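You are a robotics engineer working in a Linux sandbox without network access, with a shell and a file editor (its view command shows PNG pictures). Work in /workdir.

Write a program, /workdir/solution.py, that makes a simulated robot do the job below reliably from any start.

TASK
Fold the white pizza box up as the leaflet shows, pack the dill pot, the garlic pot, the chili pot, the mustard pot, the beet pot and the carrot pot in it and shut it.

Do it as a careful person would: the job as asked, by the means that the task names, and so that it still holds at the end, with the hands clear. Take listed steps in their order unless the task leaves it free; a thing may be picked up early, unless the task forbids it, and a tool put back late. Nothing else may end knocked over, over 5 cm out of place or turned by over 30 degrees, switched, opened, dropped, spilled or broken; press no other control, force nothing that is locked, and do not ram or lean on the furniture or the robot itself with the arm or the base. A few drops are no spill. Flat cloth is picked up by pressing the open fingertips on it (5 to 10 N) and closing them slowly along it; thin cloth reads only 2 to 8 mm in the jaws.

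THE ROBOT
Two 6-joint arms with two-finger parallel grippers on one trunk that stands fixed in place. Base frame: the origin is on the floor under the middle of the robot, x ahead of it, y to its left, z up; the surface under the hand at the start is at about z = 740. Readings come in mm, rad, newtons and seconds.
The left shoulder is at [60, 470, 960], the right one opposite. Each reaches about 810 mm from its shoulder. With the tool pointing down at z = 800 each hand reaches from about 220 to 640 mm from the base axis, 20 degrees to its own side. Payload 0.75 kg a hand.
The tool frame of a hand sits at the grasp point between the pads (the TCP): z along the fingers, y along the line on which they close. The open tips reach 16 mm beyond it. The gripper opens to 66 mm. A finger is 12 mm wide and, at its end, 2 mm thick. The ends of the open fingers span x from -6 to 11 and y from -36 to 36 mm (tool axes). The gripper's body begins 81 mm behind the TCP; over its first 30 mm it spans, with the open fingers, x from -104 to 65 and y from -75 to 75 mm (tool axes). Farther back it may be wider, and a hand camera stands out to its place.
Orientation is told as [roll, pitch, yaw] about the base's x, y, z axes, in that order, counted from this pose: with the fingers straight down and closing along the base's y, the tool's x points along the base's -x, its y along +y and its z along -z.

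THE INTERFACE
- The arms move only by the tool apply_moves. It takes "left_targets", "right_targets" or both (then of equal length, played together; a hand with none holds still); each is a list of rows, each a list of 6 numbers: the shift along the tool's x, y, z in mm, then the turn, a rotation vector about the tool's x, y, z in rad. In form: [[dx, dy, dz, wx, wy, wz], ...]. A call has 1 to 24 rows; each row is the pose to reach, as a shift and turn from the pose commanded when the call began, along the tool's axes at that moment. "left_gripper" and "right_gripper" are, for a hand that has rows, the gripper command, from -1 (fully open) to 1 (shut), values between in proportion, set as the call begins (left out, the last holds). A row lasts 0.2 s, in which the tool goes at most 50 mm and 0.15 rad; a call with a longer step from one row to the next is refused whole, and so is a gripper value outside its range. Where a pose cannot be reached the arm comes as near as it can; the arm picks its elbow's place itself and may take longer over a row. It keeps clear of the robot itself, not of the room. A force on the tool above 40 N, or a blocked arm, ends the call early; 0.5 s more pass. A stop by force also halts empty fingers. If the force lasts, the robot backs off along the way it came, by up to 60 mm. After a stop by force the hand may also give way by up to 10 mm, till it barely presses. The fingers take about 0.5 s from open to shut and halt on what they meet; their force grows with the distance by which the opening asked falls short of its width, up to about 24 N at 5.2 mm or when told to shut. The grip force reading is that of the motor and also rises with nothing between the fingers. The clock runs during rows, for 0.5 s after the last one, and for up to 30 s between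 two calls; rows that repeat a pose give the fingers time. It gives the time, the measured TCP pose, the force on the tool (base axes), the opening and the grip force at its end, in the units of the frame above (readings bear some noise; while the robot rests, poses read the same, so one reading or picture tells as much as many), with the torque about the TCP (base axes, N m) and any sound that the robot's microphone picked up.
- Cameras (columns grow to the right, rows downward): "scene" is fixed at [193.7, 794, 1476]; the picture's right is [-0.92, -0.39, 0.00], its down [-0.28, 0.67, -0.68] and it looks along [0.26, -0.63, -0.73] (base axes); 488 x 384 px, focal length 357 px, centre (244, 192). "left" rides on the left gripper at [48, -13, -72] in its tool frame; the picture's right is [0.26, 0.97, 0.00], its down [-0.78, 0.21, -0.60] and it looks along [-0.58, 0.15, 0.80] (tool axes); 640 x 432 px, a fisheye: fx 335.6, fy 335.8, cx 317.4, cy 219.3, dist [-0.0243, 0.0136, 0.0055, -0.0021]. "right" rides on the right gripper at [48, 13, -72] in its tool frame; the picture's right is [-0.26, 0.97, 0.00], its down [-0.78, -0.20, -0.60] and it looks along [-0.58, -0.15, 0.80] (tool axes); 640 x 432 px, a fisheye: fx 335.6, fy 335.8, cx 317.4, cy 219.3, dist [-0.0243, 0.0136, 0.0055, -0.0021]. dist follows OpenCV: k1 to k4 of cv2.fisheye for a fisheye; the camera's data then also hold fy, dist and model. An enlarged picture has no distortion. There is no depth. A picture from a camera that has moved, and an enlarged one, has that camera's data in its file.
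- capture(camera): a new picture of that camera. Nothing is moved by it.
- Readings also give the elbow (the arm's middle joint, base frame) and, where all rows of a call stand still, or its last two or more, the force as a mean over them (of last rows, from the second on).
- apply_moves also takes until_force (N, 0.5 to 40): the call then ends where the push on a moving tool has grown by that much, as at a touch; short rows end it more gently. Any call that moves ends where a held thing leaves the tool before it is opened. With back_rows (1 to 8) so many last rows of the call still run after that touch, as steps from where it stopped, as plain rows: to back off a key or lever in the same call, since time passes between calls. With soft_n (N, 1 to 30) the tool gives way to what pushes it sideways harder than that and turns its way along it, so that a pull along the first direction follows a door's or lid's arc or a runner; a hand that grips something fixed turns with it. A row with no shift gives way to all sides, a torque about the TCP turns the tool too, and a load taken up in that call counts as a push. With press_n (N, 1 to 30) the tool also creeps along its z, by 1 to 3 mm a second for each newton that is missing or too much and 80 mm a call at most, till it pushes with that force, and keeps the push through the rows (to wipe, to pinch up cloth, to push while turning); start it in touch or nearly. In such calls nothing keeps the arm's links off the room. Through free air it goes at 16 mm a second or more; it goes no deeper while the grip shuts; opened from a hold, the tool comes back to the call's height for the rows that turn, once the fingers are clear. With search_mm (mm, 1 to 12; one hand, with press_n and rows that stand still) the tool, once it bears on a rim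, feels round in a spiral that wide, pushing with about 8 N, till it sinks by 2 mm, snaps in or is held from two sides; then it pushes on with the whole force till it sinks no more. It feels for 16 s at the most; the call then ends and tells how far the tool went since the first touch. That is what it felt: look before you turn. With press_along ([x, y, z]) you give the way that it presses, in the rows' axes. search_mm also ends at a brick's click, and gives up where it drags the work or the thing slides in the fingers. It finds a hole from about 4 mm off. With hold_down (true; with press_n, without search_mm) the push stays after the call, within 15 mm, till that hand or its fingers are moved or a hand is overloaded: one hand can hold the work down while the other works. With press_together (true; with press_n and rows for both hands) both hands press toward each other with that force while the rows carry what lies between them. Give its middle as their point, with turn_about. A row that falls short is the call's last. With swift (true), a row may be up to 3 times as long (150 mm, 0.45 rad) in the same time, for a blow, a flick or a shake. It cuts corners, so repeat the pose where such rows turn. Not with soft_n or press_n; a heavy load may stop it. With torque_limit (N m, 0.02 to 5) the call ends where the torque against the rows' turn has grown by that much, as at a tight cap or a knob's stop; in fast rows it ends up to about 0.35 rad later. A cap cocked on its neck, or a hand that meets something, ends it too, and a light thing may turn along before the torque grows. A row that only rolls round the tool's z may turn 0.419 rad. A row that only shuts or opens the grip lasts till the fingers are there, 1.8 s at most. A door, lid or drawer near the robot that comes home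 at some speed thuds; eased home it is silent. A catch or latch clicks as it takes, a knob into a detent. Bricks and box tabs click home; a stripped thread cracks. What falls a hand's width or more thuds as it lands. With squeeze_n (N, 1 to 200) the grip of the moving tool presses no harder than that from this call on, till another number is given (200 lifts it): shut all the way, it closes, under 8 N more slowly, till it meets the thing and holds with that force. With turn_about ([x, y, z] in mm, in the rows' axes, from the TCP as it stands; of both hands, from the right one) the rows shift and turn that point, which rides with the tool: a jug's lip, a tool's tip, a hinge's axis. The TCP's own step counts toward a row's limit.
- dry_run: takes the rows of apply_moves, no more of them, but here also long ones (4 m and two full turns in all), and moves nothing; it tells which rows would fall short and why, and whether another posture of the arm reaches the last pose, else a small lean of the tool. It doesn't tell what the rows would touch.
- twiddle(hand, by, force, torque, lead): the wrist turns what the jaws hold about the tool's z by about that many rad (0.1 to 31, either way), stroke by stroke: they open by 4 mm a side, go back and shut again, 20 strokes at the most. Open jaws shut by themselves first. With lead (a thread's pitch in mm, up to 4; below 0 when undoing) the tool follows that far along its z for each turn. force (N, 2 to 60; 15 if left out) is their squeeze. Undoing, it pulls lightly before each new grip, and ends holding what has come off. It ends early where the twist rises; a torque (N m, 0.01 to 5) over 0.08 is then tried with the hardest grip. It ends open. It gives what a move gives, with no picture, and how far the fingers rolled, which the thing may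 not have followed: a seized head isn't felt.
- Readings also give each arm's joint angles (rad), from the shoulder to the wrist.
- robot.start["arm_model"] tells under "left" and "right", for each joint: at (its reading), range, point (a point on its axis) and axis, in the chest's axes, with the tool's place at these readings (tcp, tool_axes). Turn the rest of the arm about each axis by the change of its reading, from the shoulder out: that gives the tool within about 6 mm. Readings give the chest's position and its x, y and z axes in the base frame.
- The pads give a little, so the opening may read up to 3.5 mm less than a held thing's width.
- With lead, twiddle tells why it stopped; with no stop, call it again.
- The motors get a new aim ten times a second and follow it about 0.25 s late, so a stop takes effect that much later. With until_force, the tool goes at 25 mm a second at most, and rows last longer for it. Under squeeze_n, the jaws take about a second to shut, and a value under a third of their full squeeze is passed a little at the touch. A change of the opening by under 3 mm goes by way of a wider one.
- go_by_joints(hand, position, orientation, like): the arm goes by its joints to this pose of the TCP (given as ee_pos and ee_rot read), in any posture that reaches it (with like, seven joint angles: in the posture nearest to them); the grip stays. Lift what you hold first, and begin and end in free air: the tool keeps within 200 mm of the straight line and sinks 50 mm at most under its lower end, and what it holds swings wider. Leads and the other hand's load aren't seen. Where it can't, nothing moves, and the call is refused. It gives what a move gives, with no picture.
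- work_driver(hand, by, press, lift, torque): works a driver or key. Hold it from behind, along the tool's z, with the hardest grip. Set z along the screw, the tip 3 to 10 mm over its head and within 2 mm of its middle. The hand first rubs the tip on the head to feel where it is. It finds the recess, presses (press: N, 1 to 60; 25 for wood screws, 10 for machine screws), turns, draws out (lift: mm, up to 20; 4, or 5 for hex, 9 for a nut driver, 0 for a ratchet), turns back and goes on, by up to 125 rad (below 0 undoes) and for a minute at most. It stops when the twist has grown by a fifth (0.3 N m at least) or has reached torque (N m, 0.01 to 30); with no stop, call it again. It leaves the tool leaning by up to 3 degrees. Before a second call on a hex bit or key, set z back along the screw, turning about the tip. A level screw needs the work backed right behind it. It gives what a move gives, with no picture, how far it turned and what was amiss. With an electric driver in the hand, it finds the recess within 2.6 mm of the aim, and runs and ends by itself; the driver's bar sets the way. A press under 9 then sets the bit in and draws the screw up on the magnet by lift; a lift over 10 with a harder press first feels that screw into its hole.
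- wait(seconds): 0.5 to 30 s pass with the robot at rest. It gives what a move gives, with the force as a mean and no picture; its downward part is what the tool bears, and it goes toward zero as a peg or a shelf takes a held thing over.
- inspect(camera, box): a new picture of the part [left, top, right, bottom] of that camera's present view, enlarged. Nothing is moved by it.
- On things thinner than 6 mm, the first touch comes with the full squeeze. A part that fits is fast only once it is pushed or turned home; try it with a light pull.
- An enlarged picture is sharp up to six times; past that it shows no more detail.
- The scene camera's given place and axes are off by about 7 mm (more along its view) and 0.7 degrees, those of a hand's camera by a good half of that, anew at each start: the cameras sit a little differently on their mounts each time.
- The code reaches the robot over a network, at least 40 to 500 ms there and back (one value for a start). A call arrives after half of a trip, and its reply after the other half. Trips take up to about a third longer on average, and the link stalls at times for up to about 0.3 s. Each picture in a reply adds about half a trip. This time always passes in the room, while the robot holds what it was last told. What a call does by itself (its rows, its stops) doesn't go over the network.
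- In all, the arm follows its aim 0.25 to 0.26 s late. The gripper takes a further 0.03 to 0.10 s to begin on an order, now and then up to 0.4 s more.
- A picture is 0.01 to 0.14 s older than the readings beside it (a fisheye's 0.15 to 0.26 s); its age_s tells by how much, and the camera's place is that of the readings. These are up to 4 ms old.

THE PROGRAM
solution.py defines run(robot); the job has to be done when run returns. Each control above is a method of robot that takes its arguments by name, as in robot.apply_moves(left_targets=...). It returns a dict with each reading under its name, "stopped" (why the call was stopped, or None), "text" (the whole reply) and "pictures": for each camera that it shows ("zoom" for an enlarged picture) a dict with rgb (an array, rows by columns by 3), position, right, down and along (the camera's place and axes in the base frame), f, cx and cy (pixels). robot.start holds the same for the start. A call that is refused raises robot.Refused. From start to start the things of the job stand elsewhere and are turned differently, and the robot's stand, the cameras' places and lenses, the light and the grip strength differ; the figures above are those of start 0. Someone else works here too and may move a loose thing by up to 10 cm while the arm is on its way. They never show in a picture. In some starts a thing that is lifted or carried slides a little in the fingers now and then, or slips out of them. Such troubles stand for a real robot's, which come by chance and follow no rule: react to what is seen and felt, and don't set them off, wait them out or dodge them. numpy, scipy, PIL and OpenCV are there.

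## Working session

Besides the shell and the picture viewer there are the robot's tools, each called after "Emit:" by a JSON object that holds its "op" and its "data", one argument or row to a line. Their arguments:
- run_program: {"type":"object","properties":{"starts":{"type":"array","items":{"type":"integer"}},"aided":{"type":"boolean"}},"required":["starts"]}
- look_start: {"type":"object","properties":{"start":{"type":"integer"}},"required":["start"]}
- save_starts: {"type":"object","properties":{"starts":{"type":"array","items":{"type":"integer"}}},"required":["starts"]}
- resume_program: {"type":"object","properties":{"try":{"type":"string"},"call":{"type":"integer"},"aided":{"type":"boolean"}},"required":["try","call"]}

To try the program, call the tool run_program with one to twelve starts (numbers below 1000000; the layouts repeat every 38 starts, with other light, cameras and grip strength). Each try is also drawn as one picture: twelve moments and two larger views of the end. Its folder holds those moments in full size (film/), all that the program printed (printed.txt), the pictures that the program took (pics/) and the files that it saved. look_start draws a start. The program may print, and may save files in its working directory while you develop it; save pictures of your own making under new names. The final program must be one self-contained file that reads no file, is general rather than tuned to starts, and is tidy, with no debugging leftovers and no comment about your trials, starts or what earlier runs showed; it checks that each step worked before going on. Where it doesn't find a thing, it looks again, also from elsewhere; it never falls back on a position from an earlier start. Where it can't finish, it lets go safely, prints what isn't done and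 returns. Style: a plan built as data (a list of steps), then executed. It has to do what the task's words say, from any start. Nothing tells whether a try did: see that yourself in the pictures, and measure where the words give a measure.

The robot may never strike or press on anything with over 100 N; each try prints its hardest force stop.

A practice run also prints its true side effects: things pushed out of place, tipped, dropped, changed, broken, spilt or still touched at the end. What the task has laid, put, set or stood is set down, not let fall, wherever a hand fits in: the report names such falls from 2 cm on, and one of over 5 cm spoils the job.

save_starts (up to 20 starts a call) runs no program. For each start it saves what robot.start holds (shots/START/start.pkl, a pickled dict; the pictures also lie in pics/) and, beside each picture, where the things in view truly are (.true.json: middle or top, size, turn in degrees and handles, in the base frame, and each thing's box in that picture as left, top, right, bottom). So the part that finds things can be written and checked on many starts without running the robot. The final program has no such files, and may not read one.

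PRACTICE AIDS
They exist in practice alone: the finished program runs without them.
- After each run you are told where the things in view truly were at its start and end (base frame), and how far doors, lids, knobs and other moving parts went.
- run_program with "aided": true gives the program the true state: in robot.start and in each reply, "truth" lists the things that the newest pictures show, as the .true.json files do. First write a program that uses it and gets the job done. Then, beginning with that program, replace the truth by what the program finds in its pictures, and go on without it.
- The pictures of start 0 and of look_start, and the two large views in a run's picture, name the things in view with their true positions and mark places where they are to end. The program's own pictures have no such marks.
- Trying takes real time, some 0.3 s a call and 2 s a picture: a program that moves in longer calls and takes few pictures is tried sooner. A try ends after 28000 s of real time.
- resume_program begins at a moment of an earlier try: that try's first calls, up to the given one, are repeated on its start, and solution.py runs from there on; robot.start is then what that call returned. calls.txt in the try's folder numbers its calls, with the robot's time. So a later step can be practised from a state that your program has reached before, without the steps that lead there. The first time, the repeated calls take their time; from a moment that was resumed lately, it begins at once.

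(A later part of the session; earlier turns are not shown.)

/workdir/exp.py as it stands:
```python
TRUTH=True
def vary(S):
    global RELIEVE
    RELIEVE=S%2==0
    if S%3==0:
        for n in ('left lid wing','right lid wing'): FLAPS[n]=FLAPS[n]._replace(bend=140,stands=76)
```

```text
truly, parts that move: white pizza box left side turns from 90 (shut) to 0 (open) degrees: 0 at the start, 0 to 141.1 on the way, 82.8 at the end; white pizza box back wall turns from 90 (shut) to 0 (open) degrees: -0 at the start, -0.5 to 0.2 on the way, 0 at the end; white pizza box left back ear turns from 90 (shut) to 0 (open) degrees: 0 at the start, -13.6 to 0.8 on the way, 0.7 at the end; white pizza box right side turns from 90 (shut) to 0 (open) degrees: 0 at the start, 0 to 137.1 on the way, 79.7 at the end; white pizza box front wall turns from 90 (shut) to 0 (open) degrees: -0 at the start, -0 to 0.5 on the way, 0.1 at the end; white pizza box right back ear turns from 90 (shut) to 0 (open) degrees: 0 at the start, -5.3 to 0.3 on the way, -1 at the end; white pizza box left front ear turns from 90 (shut) to 0 (open) degrees: -0 at the start, -13.7 to 0.7 on the way, 0.7 at the end; white pizza box wall top turns from 90 (shut) to 0 (open) degrees: -0 at the start, -0.1 to -0 on the way, -0 at the end
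Trouble (fold in the right front ear): the side wall is not in the fingers
Trouble (fold in the right front ear): the side wall is not in the fingers
Trouble (fold in the right front ear): the side wall is not in the fingers
Not done: fold in the right front ear; fold in the left front ear; fold in the right back ear; fold in the left back ear; crease the inner wall; fold up the front wall; roll the inner wall over until its tabs click; fold up the right lid wing; fold up the left lid wing; fold up the lid flap; fold up the back wall and the lid; pack the six pots; shut the lid

start 13: the program ran to its end; ended at 1792 s after 1090 calls; force stops 1, the hardest at 42 N; side effects: none; picture: runs/052_start13/film.png
truly, at the start (base frame, mm): white pizza box middle [459.0, 187.0, 741.0], turned -32.0 degrees; dill pot middle [447.0, -111.0, 752.0], turned 32.0 degrees; white pizza box inside top [460.0, 188.0, 743.0], turned -32.0 degrees; garlic pot middle [283.0, -229.0, 752.0], turned -8.0 degrees; chili pot middle [379.0, -228.0, 752.0], turned -107.0 degrees; mustard pot middle [363.0, -114.0, 752.0], turned 88.0 degrees; beet pot middle [522.0, -53.0, 752.0], turned -152.0 degrees; carrot pot middle [537.0, -160.0, 752.0], turned -87.0 degrees; wiper cage middle [340.0, -390.0, 768.0], turned -70.0 degrees; white pizza box left front ear middle [303.0, 145.0, 741.0], turned to -0.0 degrees (shut 90.0, open 0.0); white pizza box front wall middle [398.0, 88.0, 741.0], turned to -0.0 degrees (shut 90.0, open 0.0); white pizza box wall top middle [384.0, 65.0, 741.0], turned to -0.0 degrees (shut 90.0, open 0.0); white pizza box inner wall middle [370.0, 42.0, 741.0], turned to 0.0 degrees (shut 90.0, open 0.0); white pizza box left side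 middle [365.0, 245.0, 741.0], turned to 0.0 degrees (shut 90.0, open 0.0); white pizza box right front ear middle [491.0, 29.0, 741.0], turned to -0.0 degrees (shut 90.0, open 0.0); spouted bowl middle [499.0, -460.0, 773.0], turned -90.0 degrees
truly, at the end (base frame, mm): white pizza box middle [393.0, 176.0, 741.0], turned -6.0 degrees; dill pot middle [447.0, -111.0, 752.0], turned 32.0 degrees; white pizza box inside top [393.0, 178.0, 743.0], turned -6.0 degrees; garlic pot middle [283.0, -229.0, 752.0], turned -8.0 degrees; chili pot middle [379.0, -228.0, 752.0], turned -107.0 degrees; mustard pot middle [363.0, -114.0, 752.0], turned 88.0 degrees; beet pot middle [554.0, -82.0, 752.0], turned -160.0 degrees; carrot pot middle [537.0, -160.0, 752.0], turned -87.0 degrees; white pizza box left back ear middle [341.0, 274.0, 767.0], turned to 81.2 degrees (shut 90.0, open 0.0); wiper cage middle [340.0, -390.0, 768.0], turned -70.0 degrees; white pizza box left side middle [305.0, 185.0, 766.0], turned to 86.4 degrees (shut 90.0, open 0.0); white pizza box back wall middle [404.0, 291.0, 742.0], turned to 0.2 degrees (shut 90.0, open 0.0); white pizza box right back ear middle [466.0, 264.0, 769.0], turned to 76.1 degrees (shut 90.0, open 0.0); white pizza box left lid wing middle [315.0, 414.0, 742.0], turned to 0.4 degrees (shut 90.0, open 0.0); white pizza box lid middle [415.0, 401.0, 742.0], turned to -0.3 degrees (shut 90.0, open 0.0); cone sieve middle [330.0, -515.0, 769.0], turned -90.0 degrees
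truly, parts that move: white pizza box left front ear turns from 90 (shut) to 0 (open) degrees: -0 at the start, -23.8 to 135.3 on the way, 83.9 at the end; white pizza box front wall turns from 90 (shut) to 0 (open) degrees: -0 at the start, -2.6 to 91.7 on the way, 48.2 at the end; white pizza box wall top turns from 90 (shut) to 0 (open) degrees: -0 at the start, -0.5 to 21.1 on the way, 8.9 at the end; white pizza box inner wall turns from 90 (shut) to 0 (open) degrees: 0 at the start, -0.1 to 137.3 on the way, 82.3 at the end; white pizza box left side turns from 90 (shut) to 0 (open) degrees: 0 at the start, 0 to 144.6 on the way, 86.4 at the end; white pizza box right front ear turns from 90 (shut) to 0 (open) degrees: -0 at the start, -4.8 to 135.9 on the way, 80.8 at the end; white pizza box left back ear turns from 90 (shut) to 0 (open) degrees: 0 at the start, -23.8 to 138.4 on the way, 81.2 at the end; white pizza box back wall turns from 90 (shut) to 0 (open) degrees: -0 at the start, -0.5 to 0.7 on the way, 0.2 at the end
Trouble (roll the inner wall over until its tabs click): the inner wall is not folded down between the fingers
Trouble (roll the inner wall over until its tabs click): the inner wall is not folded down between the fingers
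Trouble (roll the inner wall over until its tabs click): the inner wall is not folded down between the fingers
Trouble (roll the inner wall over until its tabs click): the inner wall is not folded down between the fingers
Not done: roll the inner wall over until its tabs click; fold up the right lid wing; fold up the left lid wing; fold up the lid flap; fold up the back wall and the lid; pack the six pots; shut the lid

start 36: the program ran to its end; ended at 1824 s after 1149 calls; force stops 4, the hardest at 41 N; side effects: cn lid4 was pushed out of place; picture: runs/052_start36/film.png
truly, at the start (base frame, mm): white pizza box middle [353.0, 254.0, 741.0], turned -3.0 degrees; dill pot middle [495.0, -227.0, 752.0], turned -125.0 degrees; white pizza box inside top [353.0, 256.0, 743.0], turned -3.0 degrees; garlic pot middle [356.0, -121.0, 752.0], turned 116.0 degrees; chili pot middle [377.0, -25.0, 752.0], turned 114.0 degrees; mustard pot middle [557.0, 166.0, 752.0], turned 3.0 degrees; beet pot middle [621.0, -88.0, 752.0], turned -102.0 degrees; carrot pot middle [512.0, -42.0, 752.0], turned -84.0 degrees; white pizza box right side middle [463.0, 247.0, 741.0], turned to 0.0 degrees (shut 90.0, open 0.0); white pizza box back wall middle [360.0, 370.0, 741.0], turned to -0.0 degrees (shut 90.0, open 0.0); white pizza box right back ear middle [470.0, 363.0, 741.0], turned to 0.0 degrees (shut 90.0, open 0.0); white pizza box front wall middle [346.0, 138.0, 741.0], turned to -0.0 degrees (shut 90.0, open 0.0); white pizza box right front ear middle [456.0, 130.0, 741.0], turned to -0.0 degrees (shut 90.0, open 0.0); white pizza box left side middle [242.0, 261.0, 741.0], turned to 0.0 degrees (shut 90.0, open 0.0); white pizza box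 wall top middle [344.0, 111.0, 741.0], turned to -0.0 degrees (shut 90.0, open 0.0); wiper cage middle [340.0, -290.0, 768.0], turned -70.0 degrees
truly, at the end (base frame, mm): white pizza box middle [396.0, 299.0, 742.0], turned -3.0 degrees; dill pot middle [495.0, -227.0, 752.0], turned -125.0 degrees; white pizza box inside top [396.0, 301.0, 743.0], turned -3.0 degrees; garlic pot middle [356.0, -121.0, 752.0], turned 116.0 degrees; chili pot middle [377.0, -25.0, 752.0], turned 114.0 degrees; mustard pot middle [439.0, -56.0, 752.0], turned -21.0 degrees; beet pot middle [621.0, -88.0, 752.0], turned -102.0 degrees; carrot pot middle [512.0, -42.0, 752.0], turned -84.0 degrees; wiper cage middle [340.0, -290.0, 768.0], turned -70.0 degrees; white pizza box left side middle [306.0, 304.0, 765.0], turned to 82.3 degrees (shut 90.0, open 0.0); white pizza box left back ear middle [338.0, 394.0, 769.0], turned to 83.0 degrees (shut 90.0, open 0.0); cone sieve middle [330.0, -415.0, 769.0], turned -90.0 degrees; white pizza box left front ear middle [329.0, 210.0, 769.0], turned to 80.3 degrees (shut 90.0, open 0.0); white pizza box inner wall middle [388.0, 170.0, 782.0], turned to 92.1 degrees (shut 90.0, open 0.0); white pizza box right back ear middle [464.0, 389.0, 768.0], turned to 78.1 degrees (shut 90.0, open 0.0); white pizza box right side middle [485.0, 294.0, 766.0], turned to 83.8 degrees (shut 90.0, open 0.0)
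truly, parts that move: white pizza box right side turns from 90 (shut) to 0 (open) degrees: 0 at the start, 0 to 141.6 on the way, 83.8 at the end; white pizza box back wall turns from 90 (shut) to 0 (open) degrees: -0 at the start, -0.6 to 3.2 on the way, 0 at the end; white pizza box right back ear turns from 90 (shut) to 0 (open) degrees: 0 at the start, -14.7 to 134.9 on the way, 78.1 at the end; white pizza box front wall turns from 90 (shut) to 0 (open) degrees: -0 at the start, -2.9 to 92.2 on the way, 21.4 at the end; white pizza box right front ear turns from 90 (shut) to 0 (open) degrees: -0 at the start, -14.8 to 134.9 on the way, 80.3 at the end; white pizza box left side turns from 90 (shut) to 0 (open) degrees: 0 at the start, 0 to 139.6 on the way, 82.3 at the end; white pizza box wall top turns from 90 (shut) to 0 (open) degrees: -0 at the start, -1.1 to 22.3 on the way, 10 at the end; white pizza box inner wall turns from 90 (shut) to 0 (open) degrees: 0 at the start, -0.2 to 154.5 on the way, 92.1 at the end
Trouble (roll the inner wall over until its tabs click): the inner wall is not folded down between the fingers
Trouble (roll the inner wall over until its tabs click): the inner wall is not folded down between the fingers
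Trouble (roll the inner wall over until its tabs click): the inner wall is not folded down between the fingers
Trouble (roll the inner wall over until its tabs click): the inner wall is not folded down between the fingers
Not done: roll the inner wall over until its tabs click; fold up the right lid wing; fold up the left lid wing; fold up the lid flap; fold up the back wall and the lid; pack the six pots; shut the lid

start 21: the program ran to its end; ended at 2579 s after 1635 calls; force stops 0; side effects: ts sieve was pushed out of place; ts wiper was pushed out of place; picture: runs/052_start21/film.png
truly, at the start (base frame, mm): white pizza box middle [452.0, 306.0, 741.0], turned 37.0 degrees; dill pot middle [375.0, -33.0, 752.0], turned -94.0 degrees; white pizza box inside top [451.0, 307.0, 743.0], turned 37.0 degrees; garlic pot middle [547.0, -17.0, 752.0], turned -132.0 degrees; chili pot middle [372.0, 41.0, 752.0], turned -47.0 degrees; mustard pot middle [313.0, 125.0, 752.0], turned -132.0 degrees; beet pot middle [645.0, 137.0, 752.0], turned -88.0 degrees; carrot pot middle [471.0, 46.0, 752.0], turned 171.0 degrees; wiper cage middle [390.0, -140.0, 768.0], turned -70.0 degrees; cone sieve middle [380.0, -265.0, 769.0], turned -90.0 degrees; white pizza box left side middle [364.0, 239.0, 741.0], turned to 0.0 degrees (shut 90.0, open 0.0); white pizza box left front ear middle [435.0, 145.0, 741.0], turned to -0.0 degrees (shut 90.0, open 0.0); white pizza box left back ear middle [294.0, 330.0, 741.0], turned to 0.0 degrees (shut 90.0, open 0.0); spouted bowl middle [549.0, -210.0, 773.0], turned -90.0 degrees; white pizza box back wall middle [382.0, 398.0, 741.0], turned to -0.0 degrees (shut 90.0, open 0.0); white pizza box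 front wall middle [522.0, 214.0, 741.0], turned to -0.0 degrees (shut 90.0, open 0.0)
truly, at the end (base frame, mm): white pizza box middle [396.0, 180.0, 741.0], turned -4.0 degrees; dill pot middle [352.0, -19.0, 752.0], turned -69.0 degrees; white pizza box inside top [396.0, 182.0, 743.0], turned -4.0 degrees; garlic pot middle [346.0, -105.0, 752.0], turned -152.0 degrees; chili pot middle [396.0, -33.0, 752.0], turned -4.0 degrees; mustard pot middle [527.0, -41.0, 752.0], turned -156.0 degrees; beet pot middle [422.0, -136.0, 752.0], turned -113.0 degrees; carrot pot middle [439.0, -60.0, 752.0], turned -144.0 degrees; white pizza box left lid wing middle [326.0, 400.0, 793.0], turned to 83.5 degrees (shut 90.0, open 0.0); wiper cage middle [353.0, -279.0, 768.0], turned -23.0 degrees; white pizza box left back ear middle [342.0, 276.0, 766.0], turned to 80.8 degrees (shut 90.0, open 0.0); cone sieve middle [409.0, -349.0, 769.0], turned -73.0 degrees; white pizza box lid flap middle [414.0, 471.0, 826.0], turned to 90.7 degrees (shut 90.0, open 0.0); white pizza box lid middle [410.0, 399.0, 775.0], turned to 22.5 degrees (shut 90.0, open 0.0); orange seal ring middle [350.0, -363.0, 744.0], turned -90.0 degrees; white pizza box left side middle [309.0, 186.0, 766.0], turned to 89.0 degrees (shut 90.0, open 0.0)
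truly, parts that move: white pizza box left side turns from 90 (shut) to 0 (open) degrees: 0 at the start, 0 to 140.8 on the way, 89 at the end; white pizza box left front ear turns from 90 (shut) to 0 (open) degrees: -0 at the start, -13.1 to 133.1 on the way, 89.6 at the end; white pizza box left back ear turns from 90 (shut) to 0 (open) degrees: 0 at the start, -13.1 to 139 on the way, 80.8 at the end; white pizza box back wall turns from 90 (shut) to 0 (open) degrees: -0 at the start, -0.7 to 0.7 on the way, 0.7 at the end; white pizza box front wall turns from 90 (shut) to 0 (open) degrees: -0 at the start, -0.7 to 95.5 on the way, 89.5 at the end; white pizza box wall top turns from 90 (shut) to 0 (open) degrees: -0 at the start, -1.5 to 83.7 on the way, 82.1 at the end; white pizza box lid turns from 90 (shut) to 0 (open) degrees: -0 at the start, -0.3 to 68.5 on the way, 22.5 at the end; white pizza box left lid wing turns from 90 (shut) to 0 (open) degrees: 0 at the start, 0 to 140.4 on the way, 83.5 at the end
Trouble (move pots out of the way): the left hand met something
Trouble (roll the inner wall over until its tabs click): the robot is in its own way
The right hand is not clear: the right hand met something
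Not yet done: fold up the back wall and the lid
Not yet done: fold up the back wall and the lid
Not yet done: fold up the back wall and the lid
Not done: fold up the back wall and the lid; pack the six pots; shut the lid

start 30: the program ran to its end; ended at 1661 s after 1153 calls; force stops 5, the hardest at 42 N; side effects: none; picture: runs/052_start30/film.png
truly, at the start (base frame, mm): white pizza box middle [517.0, 211.0, 741.0], turned -8.0 degrees; dill pot middle [480.0, -139.0, 752.0], turned 10.0 degrees; white pizza box inside top [517.0, 213.0, 743.0], turned -8.0 degrees; garlic pot middle [390.0, -114.0, 752.0], turned -172.0 degrees; chili pot middle [401.0, -9.0, 752.0], turned -90.0 degrees; mustard pot middle [503.0, -228.0, 752.0], turned -79.0 degrees; beet pot middle [627.0, -177.0, 752.0], turned 42.0 degrees; carrot pot middle [553.0, -79.0, 752.0], turned 49.0 degrees; wiper cage middle [390.0, -290.0, 768.0], turned -70.0 degrees; white pizza box left front ear middle [392.0, 110.0, 741.0], turned to -0.0 degrees (shut 90.0, open 0.0); white pizza box left side middle [407.0, 226.0, 741.0], turned to 0.0 degrees (shut 90.0, open 0.0); white pizza box wall top middle [498.0, 69.0, 741.0], turned to -0.0 degrees (shut 90.0, open 0.0); white pizza box front wall middle [502.0, 96.0, 741.0], turned to -0.0 degrees (shut 90.0, open 0.0); white pizza box inner wall middle [494.0, 43.0, 741.0], turned to 0.0 degrees (shut 90.0, open 0.0); cone sieve middle [380.0, -415.0, 769.0], turned -90.0 degrees; white pizza box left back ear middle [423.0, 340.0, 741.0], turned to 0.0 degrees (shut 90.0, open 0.0)
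truly, at the end (base frame, mm): white pizza box middle [397.0, 262.0, 741.0], turned -5.0 degrees; dill pot middle [480.0, -139.0, 752.0], turned 10.0 degrees; white pizza box inside top [397.0, 263.0, 743.0], turned -5.0 degrees; garlic pot middle [390.0, -114.0, 752.0], turned -172.0 degrees; chili pot middle [339.0, -51.0, 752.0], turned -88.0 degrees; mustard pot middle [503.0, -228.0, 752.0], turned -79.0 degrees; beet pot middle [627.0, -177.0, 752.0], turned 42.0 degrees; carrot pot middle [553.0, -79.0, 752.0], turned 49.0 degrees; white pizza box left back ear middle [342.0, 359.0, 768.0], turned to 80.6 degrees (shut 90.0, open 0.0); white pizza box left side middle [309.0, 269.0, 766.0], turned to 84.5 degrees (shut 90.0, open 0.0); wiper cage middle [390.0, -290.0, 768.0], turned -70.0 degrees; cone sieve middle [380.0, -415.0, 769.0], turned -90.0 degrees; white pizza box inner wall middle [388.0, 154.0, 799.0], turned to 85.9 degrees (shut 90.0, open 0.0); white pizza box left front ear middle [330.0, 175.0, 768.0], turned to 82.7 degrees (shut 90.0, open 0.0); white pizza box right back ear middle [468.0, 350.0, 769.0], turned to 77.2 degrees (shut 90.0, open 0.0); white pizza box back wall middle [406.0, 377.0, 741.0], turned to -0.0 degrees (shut 90.0, open 0.0)
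truly, parts that move: white pizza box left front ear turns from 90 (shut) to 0 (open) degrees: -0 at the start, -14.8 to 136 on the way, 82.7 at the end; white pizza box left side turns from 90 (shut) to 0 (open) degrees: 0 at the start, 0 to 141.6 on the way, 84.5 at the end; white pizza box wall top turns from 90 (shut) to 0 (open) degrees: -0 at the start, -0.4 to 16.2 on the way, 5.2 at the end; white pizza box front wall turns from 90 (shut) to 0 (open) degrees: -0 at the start, -1.1 to 94.3 on the way, 50.3 at the end; white pizza box inner wall turns from 90 (shut) to 0 (open) degrees: 0 at the start, -0.5 to 142.7 on the way, 85.9 at the end; white pizza box left back ear turns from 90 (shut) to 0 (open) degrees: 0 at the start, -14.8 to 137.7 on the way, 80.6 at the end; white pizza box back wall turns from 90 (shut) to 0 (open) degrees: -0 at the start, -0.5 to 0.5 on the way, -0 at the end; white pizza box right side turns from 90 (shut) to 0 (open) degrees: 0 at the start, 0 to 137.8 on the way, 82.4 at the end
Trouble (roll the inner wall over until its tabs click): the inner wall jams on the ears
Trouble (roll the inner wall over until its tabs click): the inner wall jams on the ears
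Trouble (roll the inner wall over until its tabs click): the inner wall is not folded down between the fingers
Trouble (roll the inner wall over until its tabs click): the inner wall is not folded down between the fingers
Not done: roll the inner wall over until its tabs click; fold up the right lid wing; fold up the left lid wing; fold up the lid flap; fold up the back wall and the lid; pack the six pots; shut the lid

start 15: the program ran to its end; ended at 1644 s after 1104 calls; force stops 2, the hardest at 40 N; side effects: none; picture: runs/052_start15/film.png
truly, at the start (base frame, mm): white pizza box middle [395.0, 236.0, 741.0], turned -11.0 degrees; dill pot middle [514.0, -20.0, 752.0], turned -24.0 degrees; white pizza box inside top [396.0, 237.0, 743.0], turned -11.0 degrees; garlic pot middle [583.0, -192.0, 752.0], turned -119.0 degrees; chili pot middle [393.0, -92.0, 752.0], turned 168.0 degrees; mustard pot middle [468.0, -202.0, 752.0], turned -83.0 degrees; beet pot middle [368.0, -21.0, 752.0], turned 66.0 degrees; carrot pot middle [496.0, -120.0, 752.0], turned 120.0 degrees; white pizza box front wall middle [374.0, 122.0, 741.0], turned to -0.0 degrees (shut 90.0, open 0.0); white pizza box wall top middle [369.0, 95.0, 741.0], turned to -0.0 degrees (shut 90.0, open 0.0); white pizza box left side middle [286.0, 256.0, 741.0], turned to 0.0 degrees (shut 90.0, open 0.0); white pizza box left front ear middle [265.0, 140.0, 741.0], turned to -0.0 degrees (shut 90.0, open 0.0); white pizza box inner wall middle [364.0, 68.0, 741.0], turned to 0.0 degrees (shut 90.0, open 0.0); white pizza box right side middle [504.0, 215.0, 741.0], turned to 0.0 degrees (shut 90.0, open 0.0); white pizza box right front ear middle [482.0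, 100.0, 741.0], turned to -0.0 degrees (shut 90.0, open 0.0); white pizza box back wall middle [416.0, 349.0, 741.0], turned to -0.0 degrees (shut 90.0, open 0.0)
truly, at the end (base frame, mm): white pizza box middle [406.0, 212.0, 741.0], turned -21.0 degrees; dill pot middle [449.0, -43.0, 752.0], turned -20.0 degrees; white pizza box inside top [407.0, 213.0, 743.0], turned -21.0 degrees; garlic pot middle [583.0, -192.0, 752.0], turned -119.0 degrees; chili pot middle [393.0, -92.0, 752.0], turned 168.0 degrees; mustard pot middle [468.0, -202.0, 752.0], turned -83.0 degrees; beet pot middle [368.0, -21.0, 752.0], turned 66.0 degrees; carrot pot middle [496.0, -120.0, 752.0], turned 120.0 degrees; white pizza box left front ear middle [313.0, 149.0, 772.0], turned to 82.3 degrees (shut 90.0, open 0.0); white pizza box wall top middle [358.0, 87.0, 769.0], turned to 59.1 degrees (shut 90.0, open 0.0); white pizza box inner wall middle [365.0, 107.0, 760.0], turned to 121.3 degrees (shut 90.0, open 0.0); white pizza box front wall middle [366.0, 107.0, 754.0], turned to 29.9 degrees (shut 90.0, open 0.0); white pizza box left side middle [320.0, 245.0, 765.0], turned to 76.4 degrees (shut 90.0, open 0.0); white pizza box right front ear middle [432.0, 106.0, 770.0], turned to 86.7 degrees (shut 90.0, open 0.0); white pizza box right side middle [491.0, 179.0, 765.0], turned to 79.5 degrees (shut 90.0, open 0.0); white pizza box left back ear middle [377.0, 322.0, 771.0], turned to 81.4 degrees (shut 90.0, open 0.0)
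truly, parts that move: white pizza box front wall turns from 90 (shut) to 0 (open) degrees: -0 at the start, -0.5 to 96.2 on the way, 29.9 at the end; white pizza box wall top turns from 90 (shut) to 0 (open) degrees: -0 at the start, -0.4 to 76.7 on the way, 59.1 at the end; white pizza box left side turns from 90 (shut) to 0 (open) degrees: 0 at the start, 0 to 141.3 on the way, 76.4 at the end; white pizza box left front ear turns from 90 (shut) to 0 (open) degrees: -0 at the start, -14.2 to 132.3 on the way, 82.3 at the end; white pizza box inner wall turns from 90 (shut) to 0 (open) degrees: 0 at the start, -0.1 to 141.4 on the way, 121.3 at the end; white pizza box right side turns from 90 (shut) to 0 (open) degrees: 0 at the start, 0 to 136.8 on the way, 79.5 at the end; white pizza box right front ear turns from 90 (shut) to 0 (open) degrees: -0 at the start, -4.7 to 137.8 on the way, 86.7 at the end; white pizza box back wall turns from 90 (shut) to 0 (open) degrees: -0 at the start, -0.6 to 0.4 on the way, -0.2 at the end
Trouble (roll the inner wall over until its tabs click): the inner wall is not folded down between the fingers
Trouble (roll the inner wall over until its tabs click): the robot is in its own way
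The right hand is not clear: the robot is in its own way
Trouble (roll the inner wall over until its tabs click): the inner wall is not folded down between the fingers
The right hand is not clear: the robot is in its own way
Trouble (roll the inner wall over until its tabs click): the inner wall is not folded down between the fingers
The right hand is not clear: the robot is in its own way
Not done: roll the inner wall over until its tabs click; fold up the right lid wing; fold up the left lid wing; fold up the lid flap; fold up the back wall and the lid; pack the six pots; shut the lid

start 33: the program ran to its end; ended at 1868 s after 1118 calls; force stops 6, the hardest at 45 N; side effects: none; picture: runs/052_start33/film.png
truly, at the start (base frame, mm): white pizza box middle [432.0, 262.0, 741.0], turned -2.0 degrees; dill pot middle [441.0, -144.0, 752.0], turned 175.0 degrees; white pizza box inside top [432.0, 264.0, 743.0], turned -2.0 degrees; garlic pot middle [340.0, 16.0, 752.0], turned 70.0 degrees; chili pot middle [420.0, -68.0, 752.0], turned 143.0 degrees; mustard pot middle [342.0, -75.0, 752.0], turned 89.0 degrees; beet pot middle [600.0, -180.0, 752.0], turned 146.0 degrees; carrot pot middle [559.0, 17.0, 752.0], turned 8.0 degrees; wiper cage middle [340.0, -290.0, 768.0], turned -70.0 degrees; white pizza box left front ear middle [318.0, 148.0, 741.0], turned to -0.0 degrees (shut 90.0, open 0.0); white pizza box left side middle [321.0, 265.0, 741.0], turned to 0.0 degrees (shut 90.0, open 0.0); white pizza box front wall middle [428.0, 146.0, 741.0], turned to -0.0 degrees (shut 90.0, open 0.0); white pizza box wall top middle [428.0, 119.0, 741.0], turned to -0.0 degrees (shut 90.0, open 0.0); white pizza box inner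 wall middle [427.0, 92.0, 741.0], turned to 0.0 degrees (shut 90.0, open 0.0); white pizza box left back ear middle [325.0, 380.0, 741.0], turned to 0.0 degrees (shut 90.0, open 0.0); white pizza box back wall middle [435.0, 378.0, 741.0], turned to -0.0 degrees (shut 90.0, open 0.0)
truly, at the end (base frame, mm): white pizza box middle [394.0, 254.0, 741.0], turned -5.0 degrees; dill pot middle [441.0, -144.0, 752.0], turned 175.0 degrees; white pizza box inside top [394.0, 255.0, 743.0], turned -5.0 degrees; garlic pot middle [343.0, -142.0, 752.0], turned 61.0 degrees; chili pot middle [420.0, -68.0, 752.0], turned 143.0 degrees; mustard pot middle [342.0, -75.0, 752.0], turned 89.0 degrees; beet pot middle [600.0, -180.0, 752.0], turned 146.0 degrees; carrot pot middle [490.0, -35.0, 752.0], turned 0.0 degrees; white pizza box left back ear middle [340.0, 351.0, 768.0], turned to 81.3 degrees (shut 90.0, open 0.0); wiper cage middle [340.0, -290.0, 768.0], turned -70.0 degrees; white pizza box left side middle [305.0, 262.0, 766.0], turned to 83.9 degrees (shut 90.0, open 0.0); cone sieve middle [330.0, -415.0, 769.0], turned -90.0 degrees; white pizza box inner wall middle [384.0, 147.0, 799.0], turned to 87.8 degrees (shut 90.0, open 0.0); white pizza box right back ear middle [466.0, 341.0, 769.0], turned to 77.9 degrees (shut 90.0, open 0.0); white pizza box back wall middle [405.0, 369.0, 742.0], turned to 0.0 degrees (shut 90.0, open 0.0); white pizza box left front ear middle [325.0, 168.0, 768.0], turned to 82.5 degrees (shut 90.0, open 0.0)
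truly, parts that move: white pizza box left front ear turns from 90 (shut) to 0 (open) degrees: -0 at the start, -12.7 to 135.4 on the way, 82.5 at the end; white pizza box left side turns from 90 (shut) to 0 (open) degrees: 0 at the start, 0 to 140.6 on the way, 83.9 at the end; white pizza box front wall turns from 90 (shut) to 0 (open) degrees: -0 at the start, -0.4 to 95.5 on the way, 51.3 at the end; white pizza box wall top turns from 90 (shut) to 0 (open) degrees: -0 at the start, -0.6 to 13.7 on the way, 1.5 at the end; white pizza box inner wall turns from 90 (shut) to 0 (open) degrees: 0 at the start, -0.2 to 145.9 on the way, 87.8 at the end; white pizza box left back ear turns from 90 (shut) to 0 (open) degrees: 0 at the start, -12.7 to 139 on the way, 81.3 at the end; white pizza box back wall turns from 90 (shut) to 0 (open) degrees: -0 at the start, -0.5 to 0.4 on the way, 0 at the end; white pizza box right side turns from 90 (shut) to 0 (open) degrees: 0 at the start, 0 to 138.7 on the way, 82.7 at the end
Trouble (roll the inner wall over until its tabs click): the inner wall is not folded down between the fingers
Trouble (roll the inner wall over until its tabs click): the inner wall is not folded down between the fingers
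Trouble (roll the inner wall over until its tabs click): the inner wall is not folded down between the fingers
Trouble (roll the inner wall over until its tabs click): the inner wall jams on the ears
Not done: roll the inner wall over until its tabs click; fold up the right lid wing; fold up the left lid wing; fold up the lid flap; fold up the back wall and the lid; pack the six pots; shut the lid

start 24: the program ran to its end; ended at 1948 s after 1180 calls; force stops 4, the hardest at 40 N; side effects: none; picture: runs/052_start24/film.png
truly, at the start (base frame, mm): white pizza box middle [409.0, 153.0, 741.0], turned -5.0 degrees; dill pot middle [384.0, -178.0, 752.0], turned -151.0 degrees; white pizza box inside top [409.0, 154.0, 743.0], turned -5.0 degrees; garlic pot middle [568.0, -189.0, 752.0], turned 145.0 degrees; chili pot middle [477.0, -186.0, 752.0], turned 147.0 degrees; mustard pot middle [558.0, -44.0, 752.0], turned -89.0 degrees; beet pot middle [306.0, -224.0, 752.0], turned 48.0 degrees; carrot pot middle [480.0, -110.0, 752.0], turned 164.0 degrees; wiper cage middle [390.0, -340.0, 768.0], turned -70.0 degrees; spouted bowl middle [549.0, -410.0, 773.0], turned -90.0 degrees; cone sieve middle [380.0, -465.0, 769.0], turned -90.0 degrees; white pizza box front wall middle [399.0, 37.0, 741.0], turned to -0.0 degrees (shut 90.0, open 0.0); white pizza box left front ear middle [288.0, 46.0, 741.0], turned to -0.0 degrees (shut 90.0, open 0.0); white pizza box wall top middle [396.0, 10.0, 741.0], turned to -0.0 degrees (shut 90.0, open 0.0); white pizza box inner wall middle [394.0, -17.0, 741.0], turned to 0.0 degrees (shut 90.0, open 0.0); white pizza box left side middle [299.0, 163.0, 741.0], turned to 0.0 degrees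 (shut 90.0, open 0.0)
truly, at the end (base frame, mm): white pizza box middle [385.0, 206.0, 742.0], turned -5.0 degrees; dill pot middle [384.0, -178.0, 752.0], turned -151.0 degrees; white pizza box inside top [385.0, 207.0, 743.0], turned -5.0 degrees; garlic pot middle [568.0, -189.0, 752.0], turned 145.0 degrees; chili pot middle [477.0, -186.0, 752.0], turned 147.0 degrees; mustard pot middle [345.0, -103.0, 752.0], turned -3.0 degrees; beet pot middle [306.0, -224.0, 752.0], turned 48.0 degrees; carrot pot middle [480.0, -110.0, 752.0], turned 164.0 degrees; white pizza box left back ear middle [329.0, 303.0, 770.0], turned to 81.9 degrees (shut 90.0, open 0.0); wiper cage middle [390.0, -340.0, 768.0], turned -70.0 degrees; white pizza box left side middle [294.0, 214.0, 765.0], turned to 78.8 degrees (shut 90.0, open 0.0); white pizza box right back ear middle [458.0, 291.0, 770.0], turned to 82.8 degrees (shut 90.0, open 0.0); white pizza box back wall middle [395.0, 321.0, 742.0], turned to -0.1 degrees (shut 90.0, open 0.0); cone sieve middle [380.0, -465.0, 769.0], turned -90.0 degrees; white pizza box left lid wing middle [305.0, 443.0, 742.0], turned to 0.2 degrees (shut 90.0, open 0.0); white pizza box lid middle [405.0, 431.0, 741.0], turned to 0.0 degrees (shut 90.0, open 0.0)
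truly, parts that move: white pizza box front wall turns from 90 (shut) to 0 (open) degrees: -0 at the start, -0.9 to 93.3 on the way, 13.3 at the end; white pizza box left front ear turns from 90 (shut) to 0 (open) degrees: -0 at the start, -23.6 to 134.8 on the way, 82.1 at the end; white pizza box wall top turns from 90 (shut) to 0 (open) degrees: -0 at the start, -0.4 to 70.1 on the way, 52.3 at the end; white pizza box inner wall turns from 90 (shut) to 0 (open) degrees: 0 at the start, -0.2 to 140.2 on the way, 126.8 at the end; white pizza box left side turns from 90 (shut) to 0 (open) degrees: 0 at the start, 0 to 144.5 on the way, 78.8 at the end; white pizza box back wall turns from 90 (shut) to 0 (open) degrees: -0 at the start, -0.5 to 0.4 on the way, -0.1 at the end; white pizza box left back ear turns from 90 (shut) to 0 (open) degrees: 0 at the start, -23.5 to 139.8 on the way, 81.9 at the end; white pizza box right back ear turns from 90 (shut) to 0 (open) degrees: 0 at the start, -10.4 to 141.8 on the way, 82.8 at the end
Not yet done: roll the inner wall over until its tabs click
Not yet done: roll the inner wall over until its tabs click
Trouble (roll the inner wall over until its tabs click): the inner wall is not folded down between the fingers
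Trouble (roll the inner wall over until its tabs click): the inner wall is not folded down between the fingers
Not done: roll the inner wall over until its tabs click; fold up the right lid wing; fold up the left lid wing; fold up the lid flap; fold up the back wall and the lid; pack the six pots; shut the lid

start 4: the program ran to its end; ended at 1862 s after 1103 calls; force stops 7, the hardest at 45 N; side effects: none; picture: runs/052_start4/film.png
truly, at the start (base frame, mm): white pizza box middle [418.0, 157.0, 741.0], turned 16.0 degrees; dill pot middle [409.0, -115.0, 752.0], turned -77.0 degrees; white pizza box inside top [417.0, 159.0, 743.0], turned 16.0 degrees; garlic pot middle [504.0, -96.0, 752.0], turned -161.0 degrees; chili pot middle [320.0, -151.0, 752.0], turned -91.0 degrees; mustard pot middle [612.0, -154.0, 752.0], turned 38.0 degrees; beet pot middle [408.0, -213.0, 752.0], turned 72.0 degrees; carrot pot middle [632.0, -269.0, 752.0], turned -69.0 degrees; white pizza box left side middle [311.0, 128.0, 741.0], turned to 0.0 degrees (shut 90.0, open 0.0); white pizza box left front ear middle [343.0, 14.0, 741.0], turned to -0.0 degrees (shut 90.0, open 0.0); white pizza box left back ear middle [280.0, 239.0, 741.0], turned to 0.0 degrees (shut 90.0, open 0.0); white pizza box front wall middle [449.0, 46.0, 741.0], turned to -0.0 degrees (shut 90.0, open 0.0); white pizza box back wall middle [387.0, 269.0, 741.0], turned to -0.0 degrees (shut 90.0, open 0.0); wiper cage middle [390.0, -340.0, 768.0], turned -70.0 degrees; white pizza box wall top middle [457.0, 20.0, 741.0], turned to -0.0 degrees (shut 90.0, open 0.0); white pizza box inner wall middle [464.0, -6.0, 741.0], turned to 0.0 degrees (shut 90.0, open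 0.0)
truly, at the end (base frame, mm): white pizza box middle [405.0, 238.0, 741.0], turned -5.0 degrees; dill pot middle [409.0, -115.0, 752.0], turned -77.0 degrees; white pizza box inside top [405.0, 240.0, 743.0], turned -5.0 degrees; garlic pot middle [504.0, -96.0, 752.0], turned -161.0 degrees; chili pot middle [320.0, -151.0, 752.0], turned -91.0 degrees; mustard pot middle [612.0, -154.0, 752.0], turned 38.0 degrees; beet pot middle [408.0, -213.0, 752.0], turned 72.0 degrees; carrot pot middle [632.0, -269.0, 752.0], turned -69.0 degrees; white pizza box left back ear middle [351.0, 336.0, 767.0], turned to 78.8 degrees (shut 90.0, open 0.0); wiper cage middle [390.0, -340.0, 768.0], turned -70.0 degrees; white pizza box left side middle [317.0, 245.0, 766.0], turned to 85.6 degrees (shut 90.0, open 0.0); white pizza box right back ear middle [475.0, 327.0, 768.0], turned to 77.2 degrees (shut 90.0, open 0.0); white pizza box back wall middle [414.0, 353.0, 741.0], turned to 0.0 degrees (shut 90.0, open 0.0); white pizza box inner wall middle [396.0, 136.0, 801.0], turned to 83.3 degrees (shut 90.0, open 0.0); cone sieve middle [380.0, -465.0, 769.0], turned -90.0 degrees; white pizza box left front ear middle [338.0, 152.0, 768.0], turned to 84.7 degrees (shut 90.0, open 0.0)
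truly, parts that move: white pizza box left side turns from 90 (shut) to 0 (open) degrees: 0 at the start, 0 to 143.1 on the way, 85.6 at the end; white pizza box left front ear turns from 90 (shut) to 0 (open) degrees: -0 at the start, -19.6 to 137.8 on the way, 84.7 at the end; white pizza box left back ear turns from 90 (shut) to 0 (open) degrees: 0 at the start, -19.5 to 135 on the way, 78.8 at the end; white pizza box front wall turns from 90 (shut) to 0 (open) degrees: -0 at the start, -1.6 to 97.3 on the way, 56 at the end; white pizza box back wall turns from 90 (shut) to 0 (open) degrees: -0 at the start, -0.6 to 0.5 on the way, 0 at the end; white pizza box wall top turns from 90 (shut) to 0 (open) degrees: -0 at the start, -0.4 to 17.1 on the way, 6.1 at the end; white pizza box inner wall turns from 90 (shut) to 0 (open) degrees: 0 at the start, -0.1 to 138.6 on the way, 83.3 at the end; white pizza box right back ear turns from 90 (shut) to 0 (open) degrees: 0 at the start, -18.6 to 133.7 on the way, 77.2 at the end
Not yet done: fold up the front wall
Trouble (roll the inner wall over until its tabs click): the inner wall is not folded down between the fingers
Trouble (roll the inner wall over until its tabs click): the inner wall is not folded down between the fingers
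Trouble (roll the inner wall over until its tabs click): the inner wall is not folded down between the fingers
Trouble (roll the inner wall over until its tabs click): the inner wall is not folded down between the fingers
Not done: roll the inner wall over until its tabs click; fold up the right lid wing; fold up the left lid wing; fold up the lid flap; fold up the back wall and the lid; pack the six pots; shut the lid

start 12: the program ran to its end; ended at 1882 s after 1105 calls; force stops 7, the hardest at 40 N; side effects: none; picture: runs/052_start12/film.png
truly, at the start (base frame, mm): white pizza box middle [378.0, 223.0, 741.0], turned 3.0 degrees; dill pot middle [431.0, -96.0, 752.0], turned 112.0 degrees; white pizza box inside top [378.0, 225.0, 743.0], turned 3.0 degrees; garlic pot middle [333.0, -43.0, 752.0], turned 9.0 degrees; chili pot middle [466.0, -3.0, 752.0], turned 94.0 degrees; mustard pot middle [288.0, -116.0, 752.0], turned -65.0 degrees; beet pot middle [541.0, 20.0, 752.0], turned -80.0 degrees; carrot pot middle [524.0, -115.0, 752.0], turned -174.0 degrees; wiper cage middle [340.0, -240.0, 768.0], turned -70.0 degrees; white pizza box left front ear middle [275.0, 99.0, 741.0], turned to -0.0 degrees (shut 90.0, open 0.0); white pizza box left side middle [268.0, 217.0, 741.0], turned to 0.0 degrees (shut 90.0, open 0.0); white pizza box front wall middle [385.0, 107.0, 741.0], turned to -0.0 degrees (shut 90.0, open 0.0); white pizza box inner wall middle [388.0, 53.0, 741.0], turned to 0.0 degrees (shut 90.0, open 0.0); white pizza box wall top middle [386.0, 80.0, 741.0], turned to -0.0 degrees (shut 90.0, open 0.0); cone sieve middle [330.0, -365.0, 769.0], turned -90.0 degrees; spouted bowl middle [499.0, -310.0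, 773.0], turned -90.0 degrees
truly, at the end (base frame, mm): white pizza box middle [413.0, 255.0, 741.0], turned -3.0 degrees; dill pot middle [428.0, -103.0, 752.0], turned 120.0 degrees; white pizza box inside top [413.0, 257.0, 743.0], turned -3.0 degrees; garlic pot middle [333.0, -43.0, 752.0], turned 9.0 degrees; chili pot middle [417.0, -56.0, 752.0], turned 66.0 degrees; mustard pot middle [288.0, -116.0, 752.0], turned -65.0 degrees; beet pot middle [370.0, -114.0, 752.0], turned -84.0 degrees; carrot pot middle [524.0, -115.0, 752.0], turned -174.0 degrees; white pizza box left back ear middle [357.0, 351.0, 768.0], turned to 82.2 degrees (shut 90.0, open 0.0); cone sieve middle [330.0, -365.0, 769.0], turned -90.0 degrees; white pizza box left side middle [325.0, 260.0, 766.0], turned to 84.7 degrees (shut 90.0, open 0.0); wiper cage middle [340.0, -240.0, 768.0], turned -70.0 degrees; white pizza box right back ear middle [480.0, 343.0, 768.0], turned to 82.9 degrees (shut 90.0, open 0.0); white pizza box inner wall middle [407.0, 146.0, 800.0], turned to 83.6 degrees (shut 90.0, open 0.0); white pizza box back wall middle [420.0, 371.0, 741.0], turned to -0.0 degrees (shut 90.0, open 0.0); white pizza box left front ear middle [348.0, 167.0, 768.0], turned to 82.8 degrees (shut 90.0, open 0.0)
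truly, parts that move: white pizza box left front ear turns from 90 (shut) to 0 (open) degrees: -0 at the start, -18.1 to 133.4 on the way, 82.8 at the end; white pizza box left side turns from 90 (shut) to 0 (open) degrees: 0 at the start, 0 to 142.5 on the way, 84.7 at the end; white pizza box front wall turns from 90 (shut) to 0 (open) degrees: -0 at the start, -0.8 to 92.9 on the way, 49.8 at the end; white pizza box inner wall turns from 90 (shut) to 0 (open) degrees: 0 at the start, -0.1 to 139.2 on the way, 83.6 at the end; white pizza box wall top turns from 90 (shut) to 0 (open) degrees: -0 at the start, -0.8 to 15.4 on the way, 4.6 at the end; white pizza box right side turns from 90 (shut) to 0 (open) degrees: 0 at the start, 0 to 142.9 on the way, 85 at the end; white pizza box back wall turns from 90 (shut) to 0 (open) degrees: -0 at the start, -0.5 to 0.2 on the way, -0 at the end; white pizza box left back ear turns from 90 (shut) to 0 (open) degrees: 0 at the start, -18.1 to 140 on the way, 82.2 at the end
Trouble (roll the inner wall over until its tabs click): the inner wall is not folded down between the fingers
Trouble (roll the inner wall over until its tabs click): the inner wall is not folded down between the fingers
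Trouble (roll the inner wall over until its tabs click): the inner wall is not folded down between the fingers
Trouble (roll the inner wall over until its tabs click): the inner wall is not folded down between the fingers
Not done: roll the inner wall over until its tabs click; fold up the right lid wing; fold up the left lid wing; fold up the lid flap; fold up the back wall and the lid; pack the six pots; shut the lid
```

```bash
cd /workdir; ls; wc -l src/*.py dbg.py exp.py; ls runs | tail -15
```

```text
__pycache__
build.py
calfit.pkl
core.py
dbg.py
e1.py
e2.py
e3.py
e4.py
e5.py
e6.py
e7.py
exp.py
fold.py
geo.py
kin.py
lay.py
lib.py
lib0.py
mock.py
mont.py
ops.py
pics
rect.py
runs
shots
solution.py
src
start0
summ.py
t.py
tab.py
top.py
v
vis.py
  150 src/1_base.py
  131 src/2_see.py
   21 src/3_box.py
  258 src/4_arms.py
  607 src/5_fold.py
  201 src/6_pots.py
  120 src/7_plan.py
  106 dbg.py
    6 exp.py
 1600 total
051_start3
051_start33
051_start53
052_start12
052_start13
052_start15
052_start21
052_start24
052_start25
052_start30
052_start31
052_start33
052_start36
052_start4
052_start7
```

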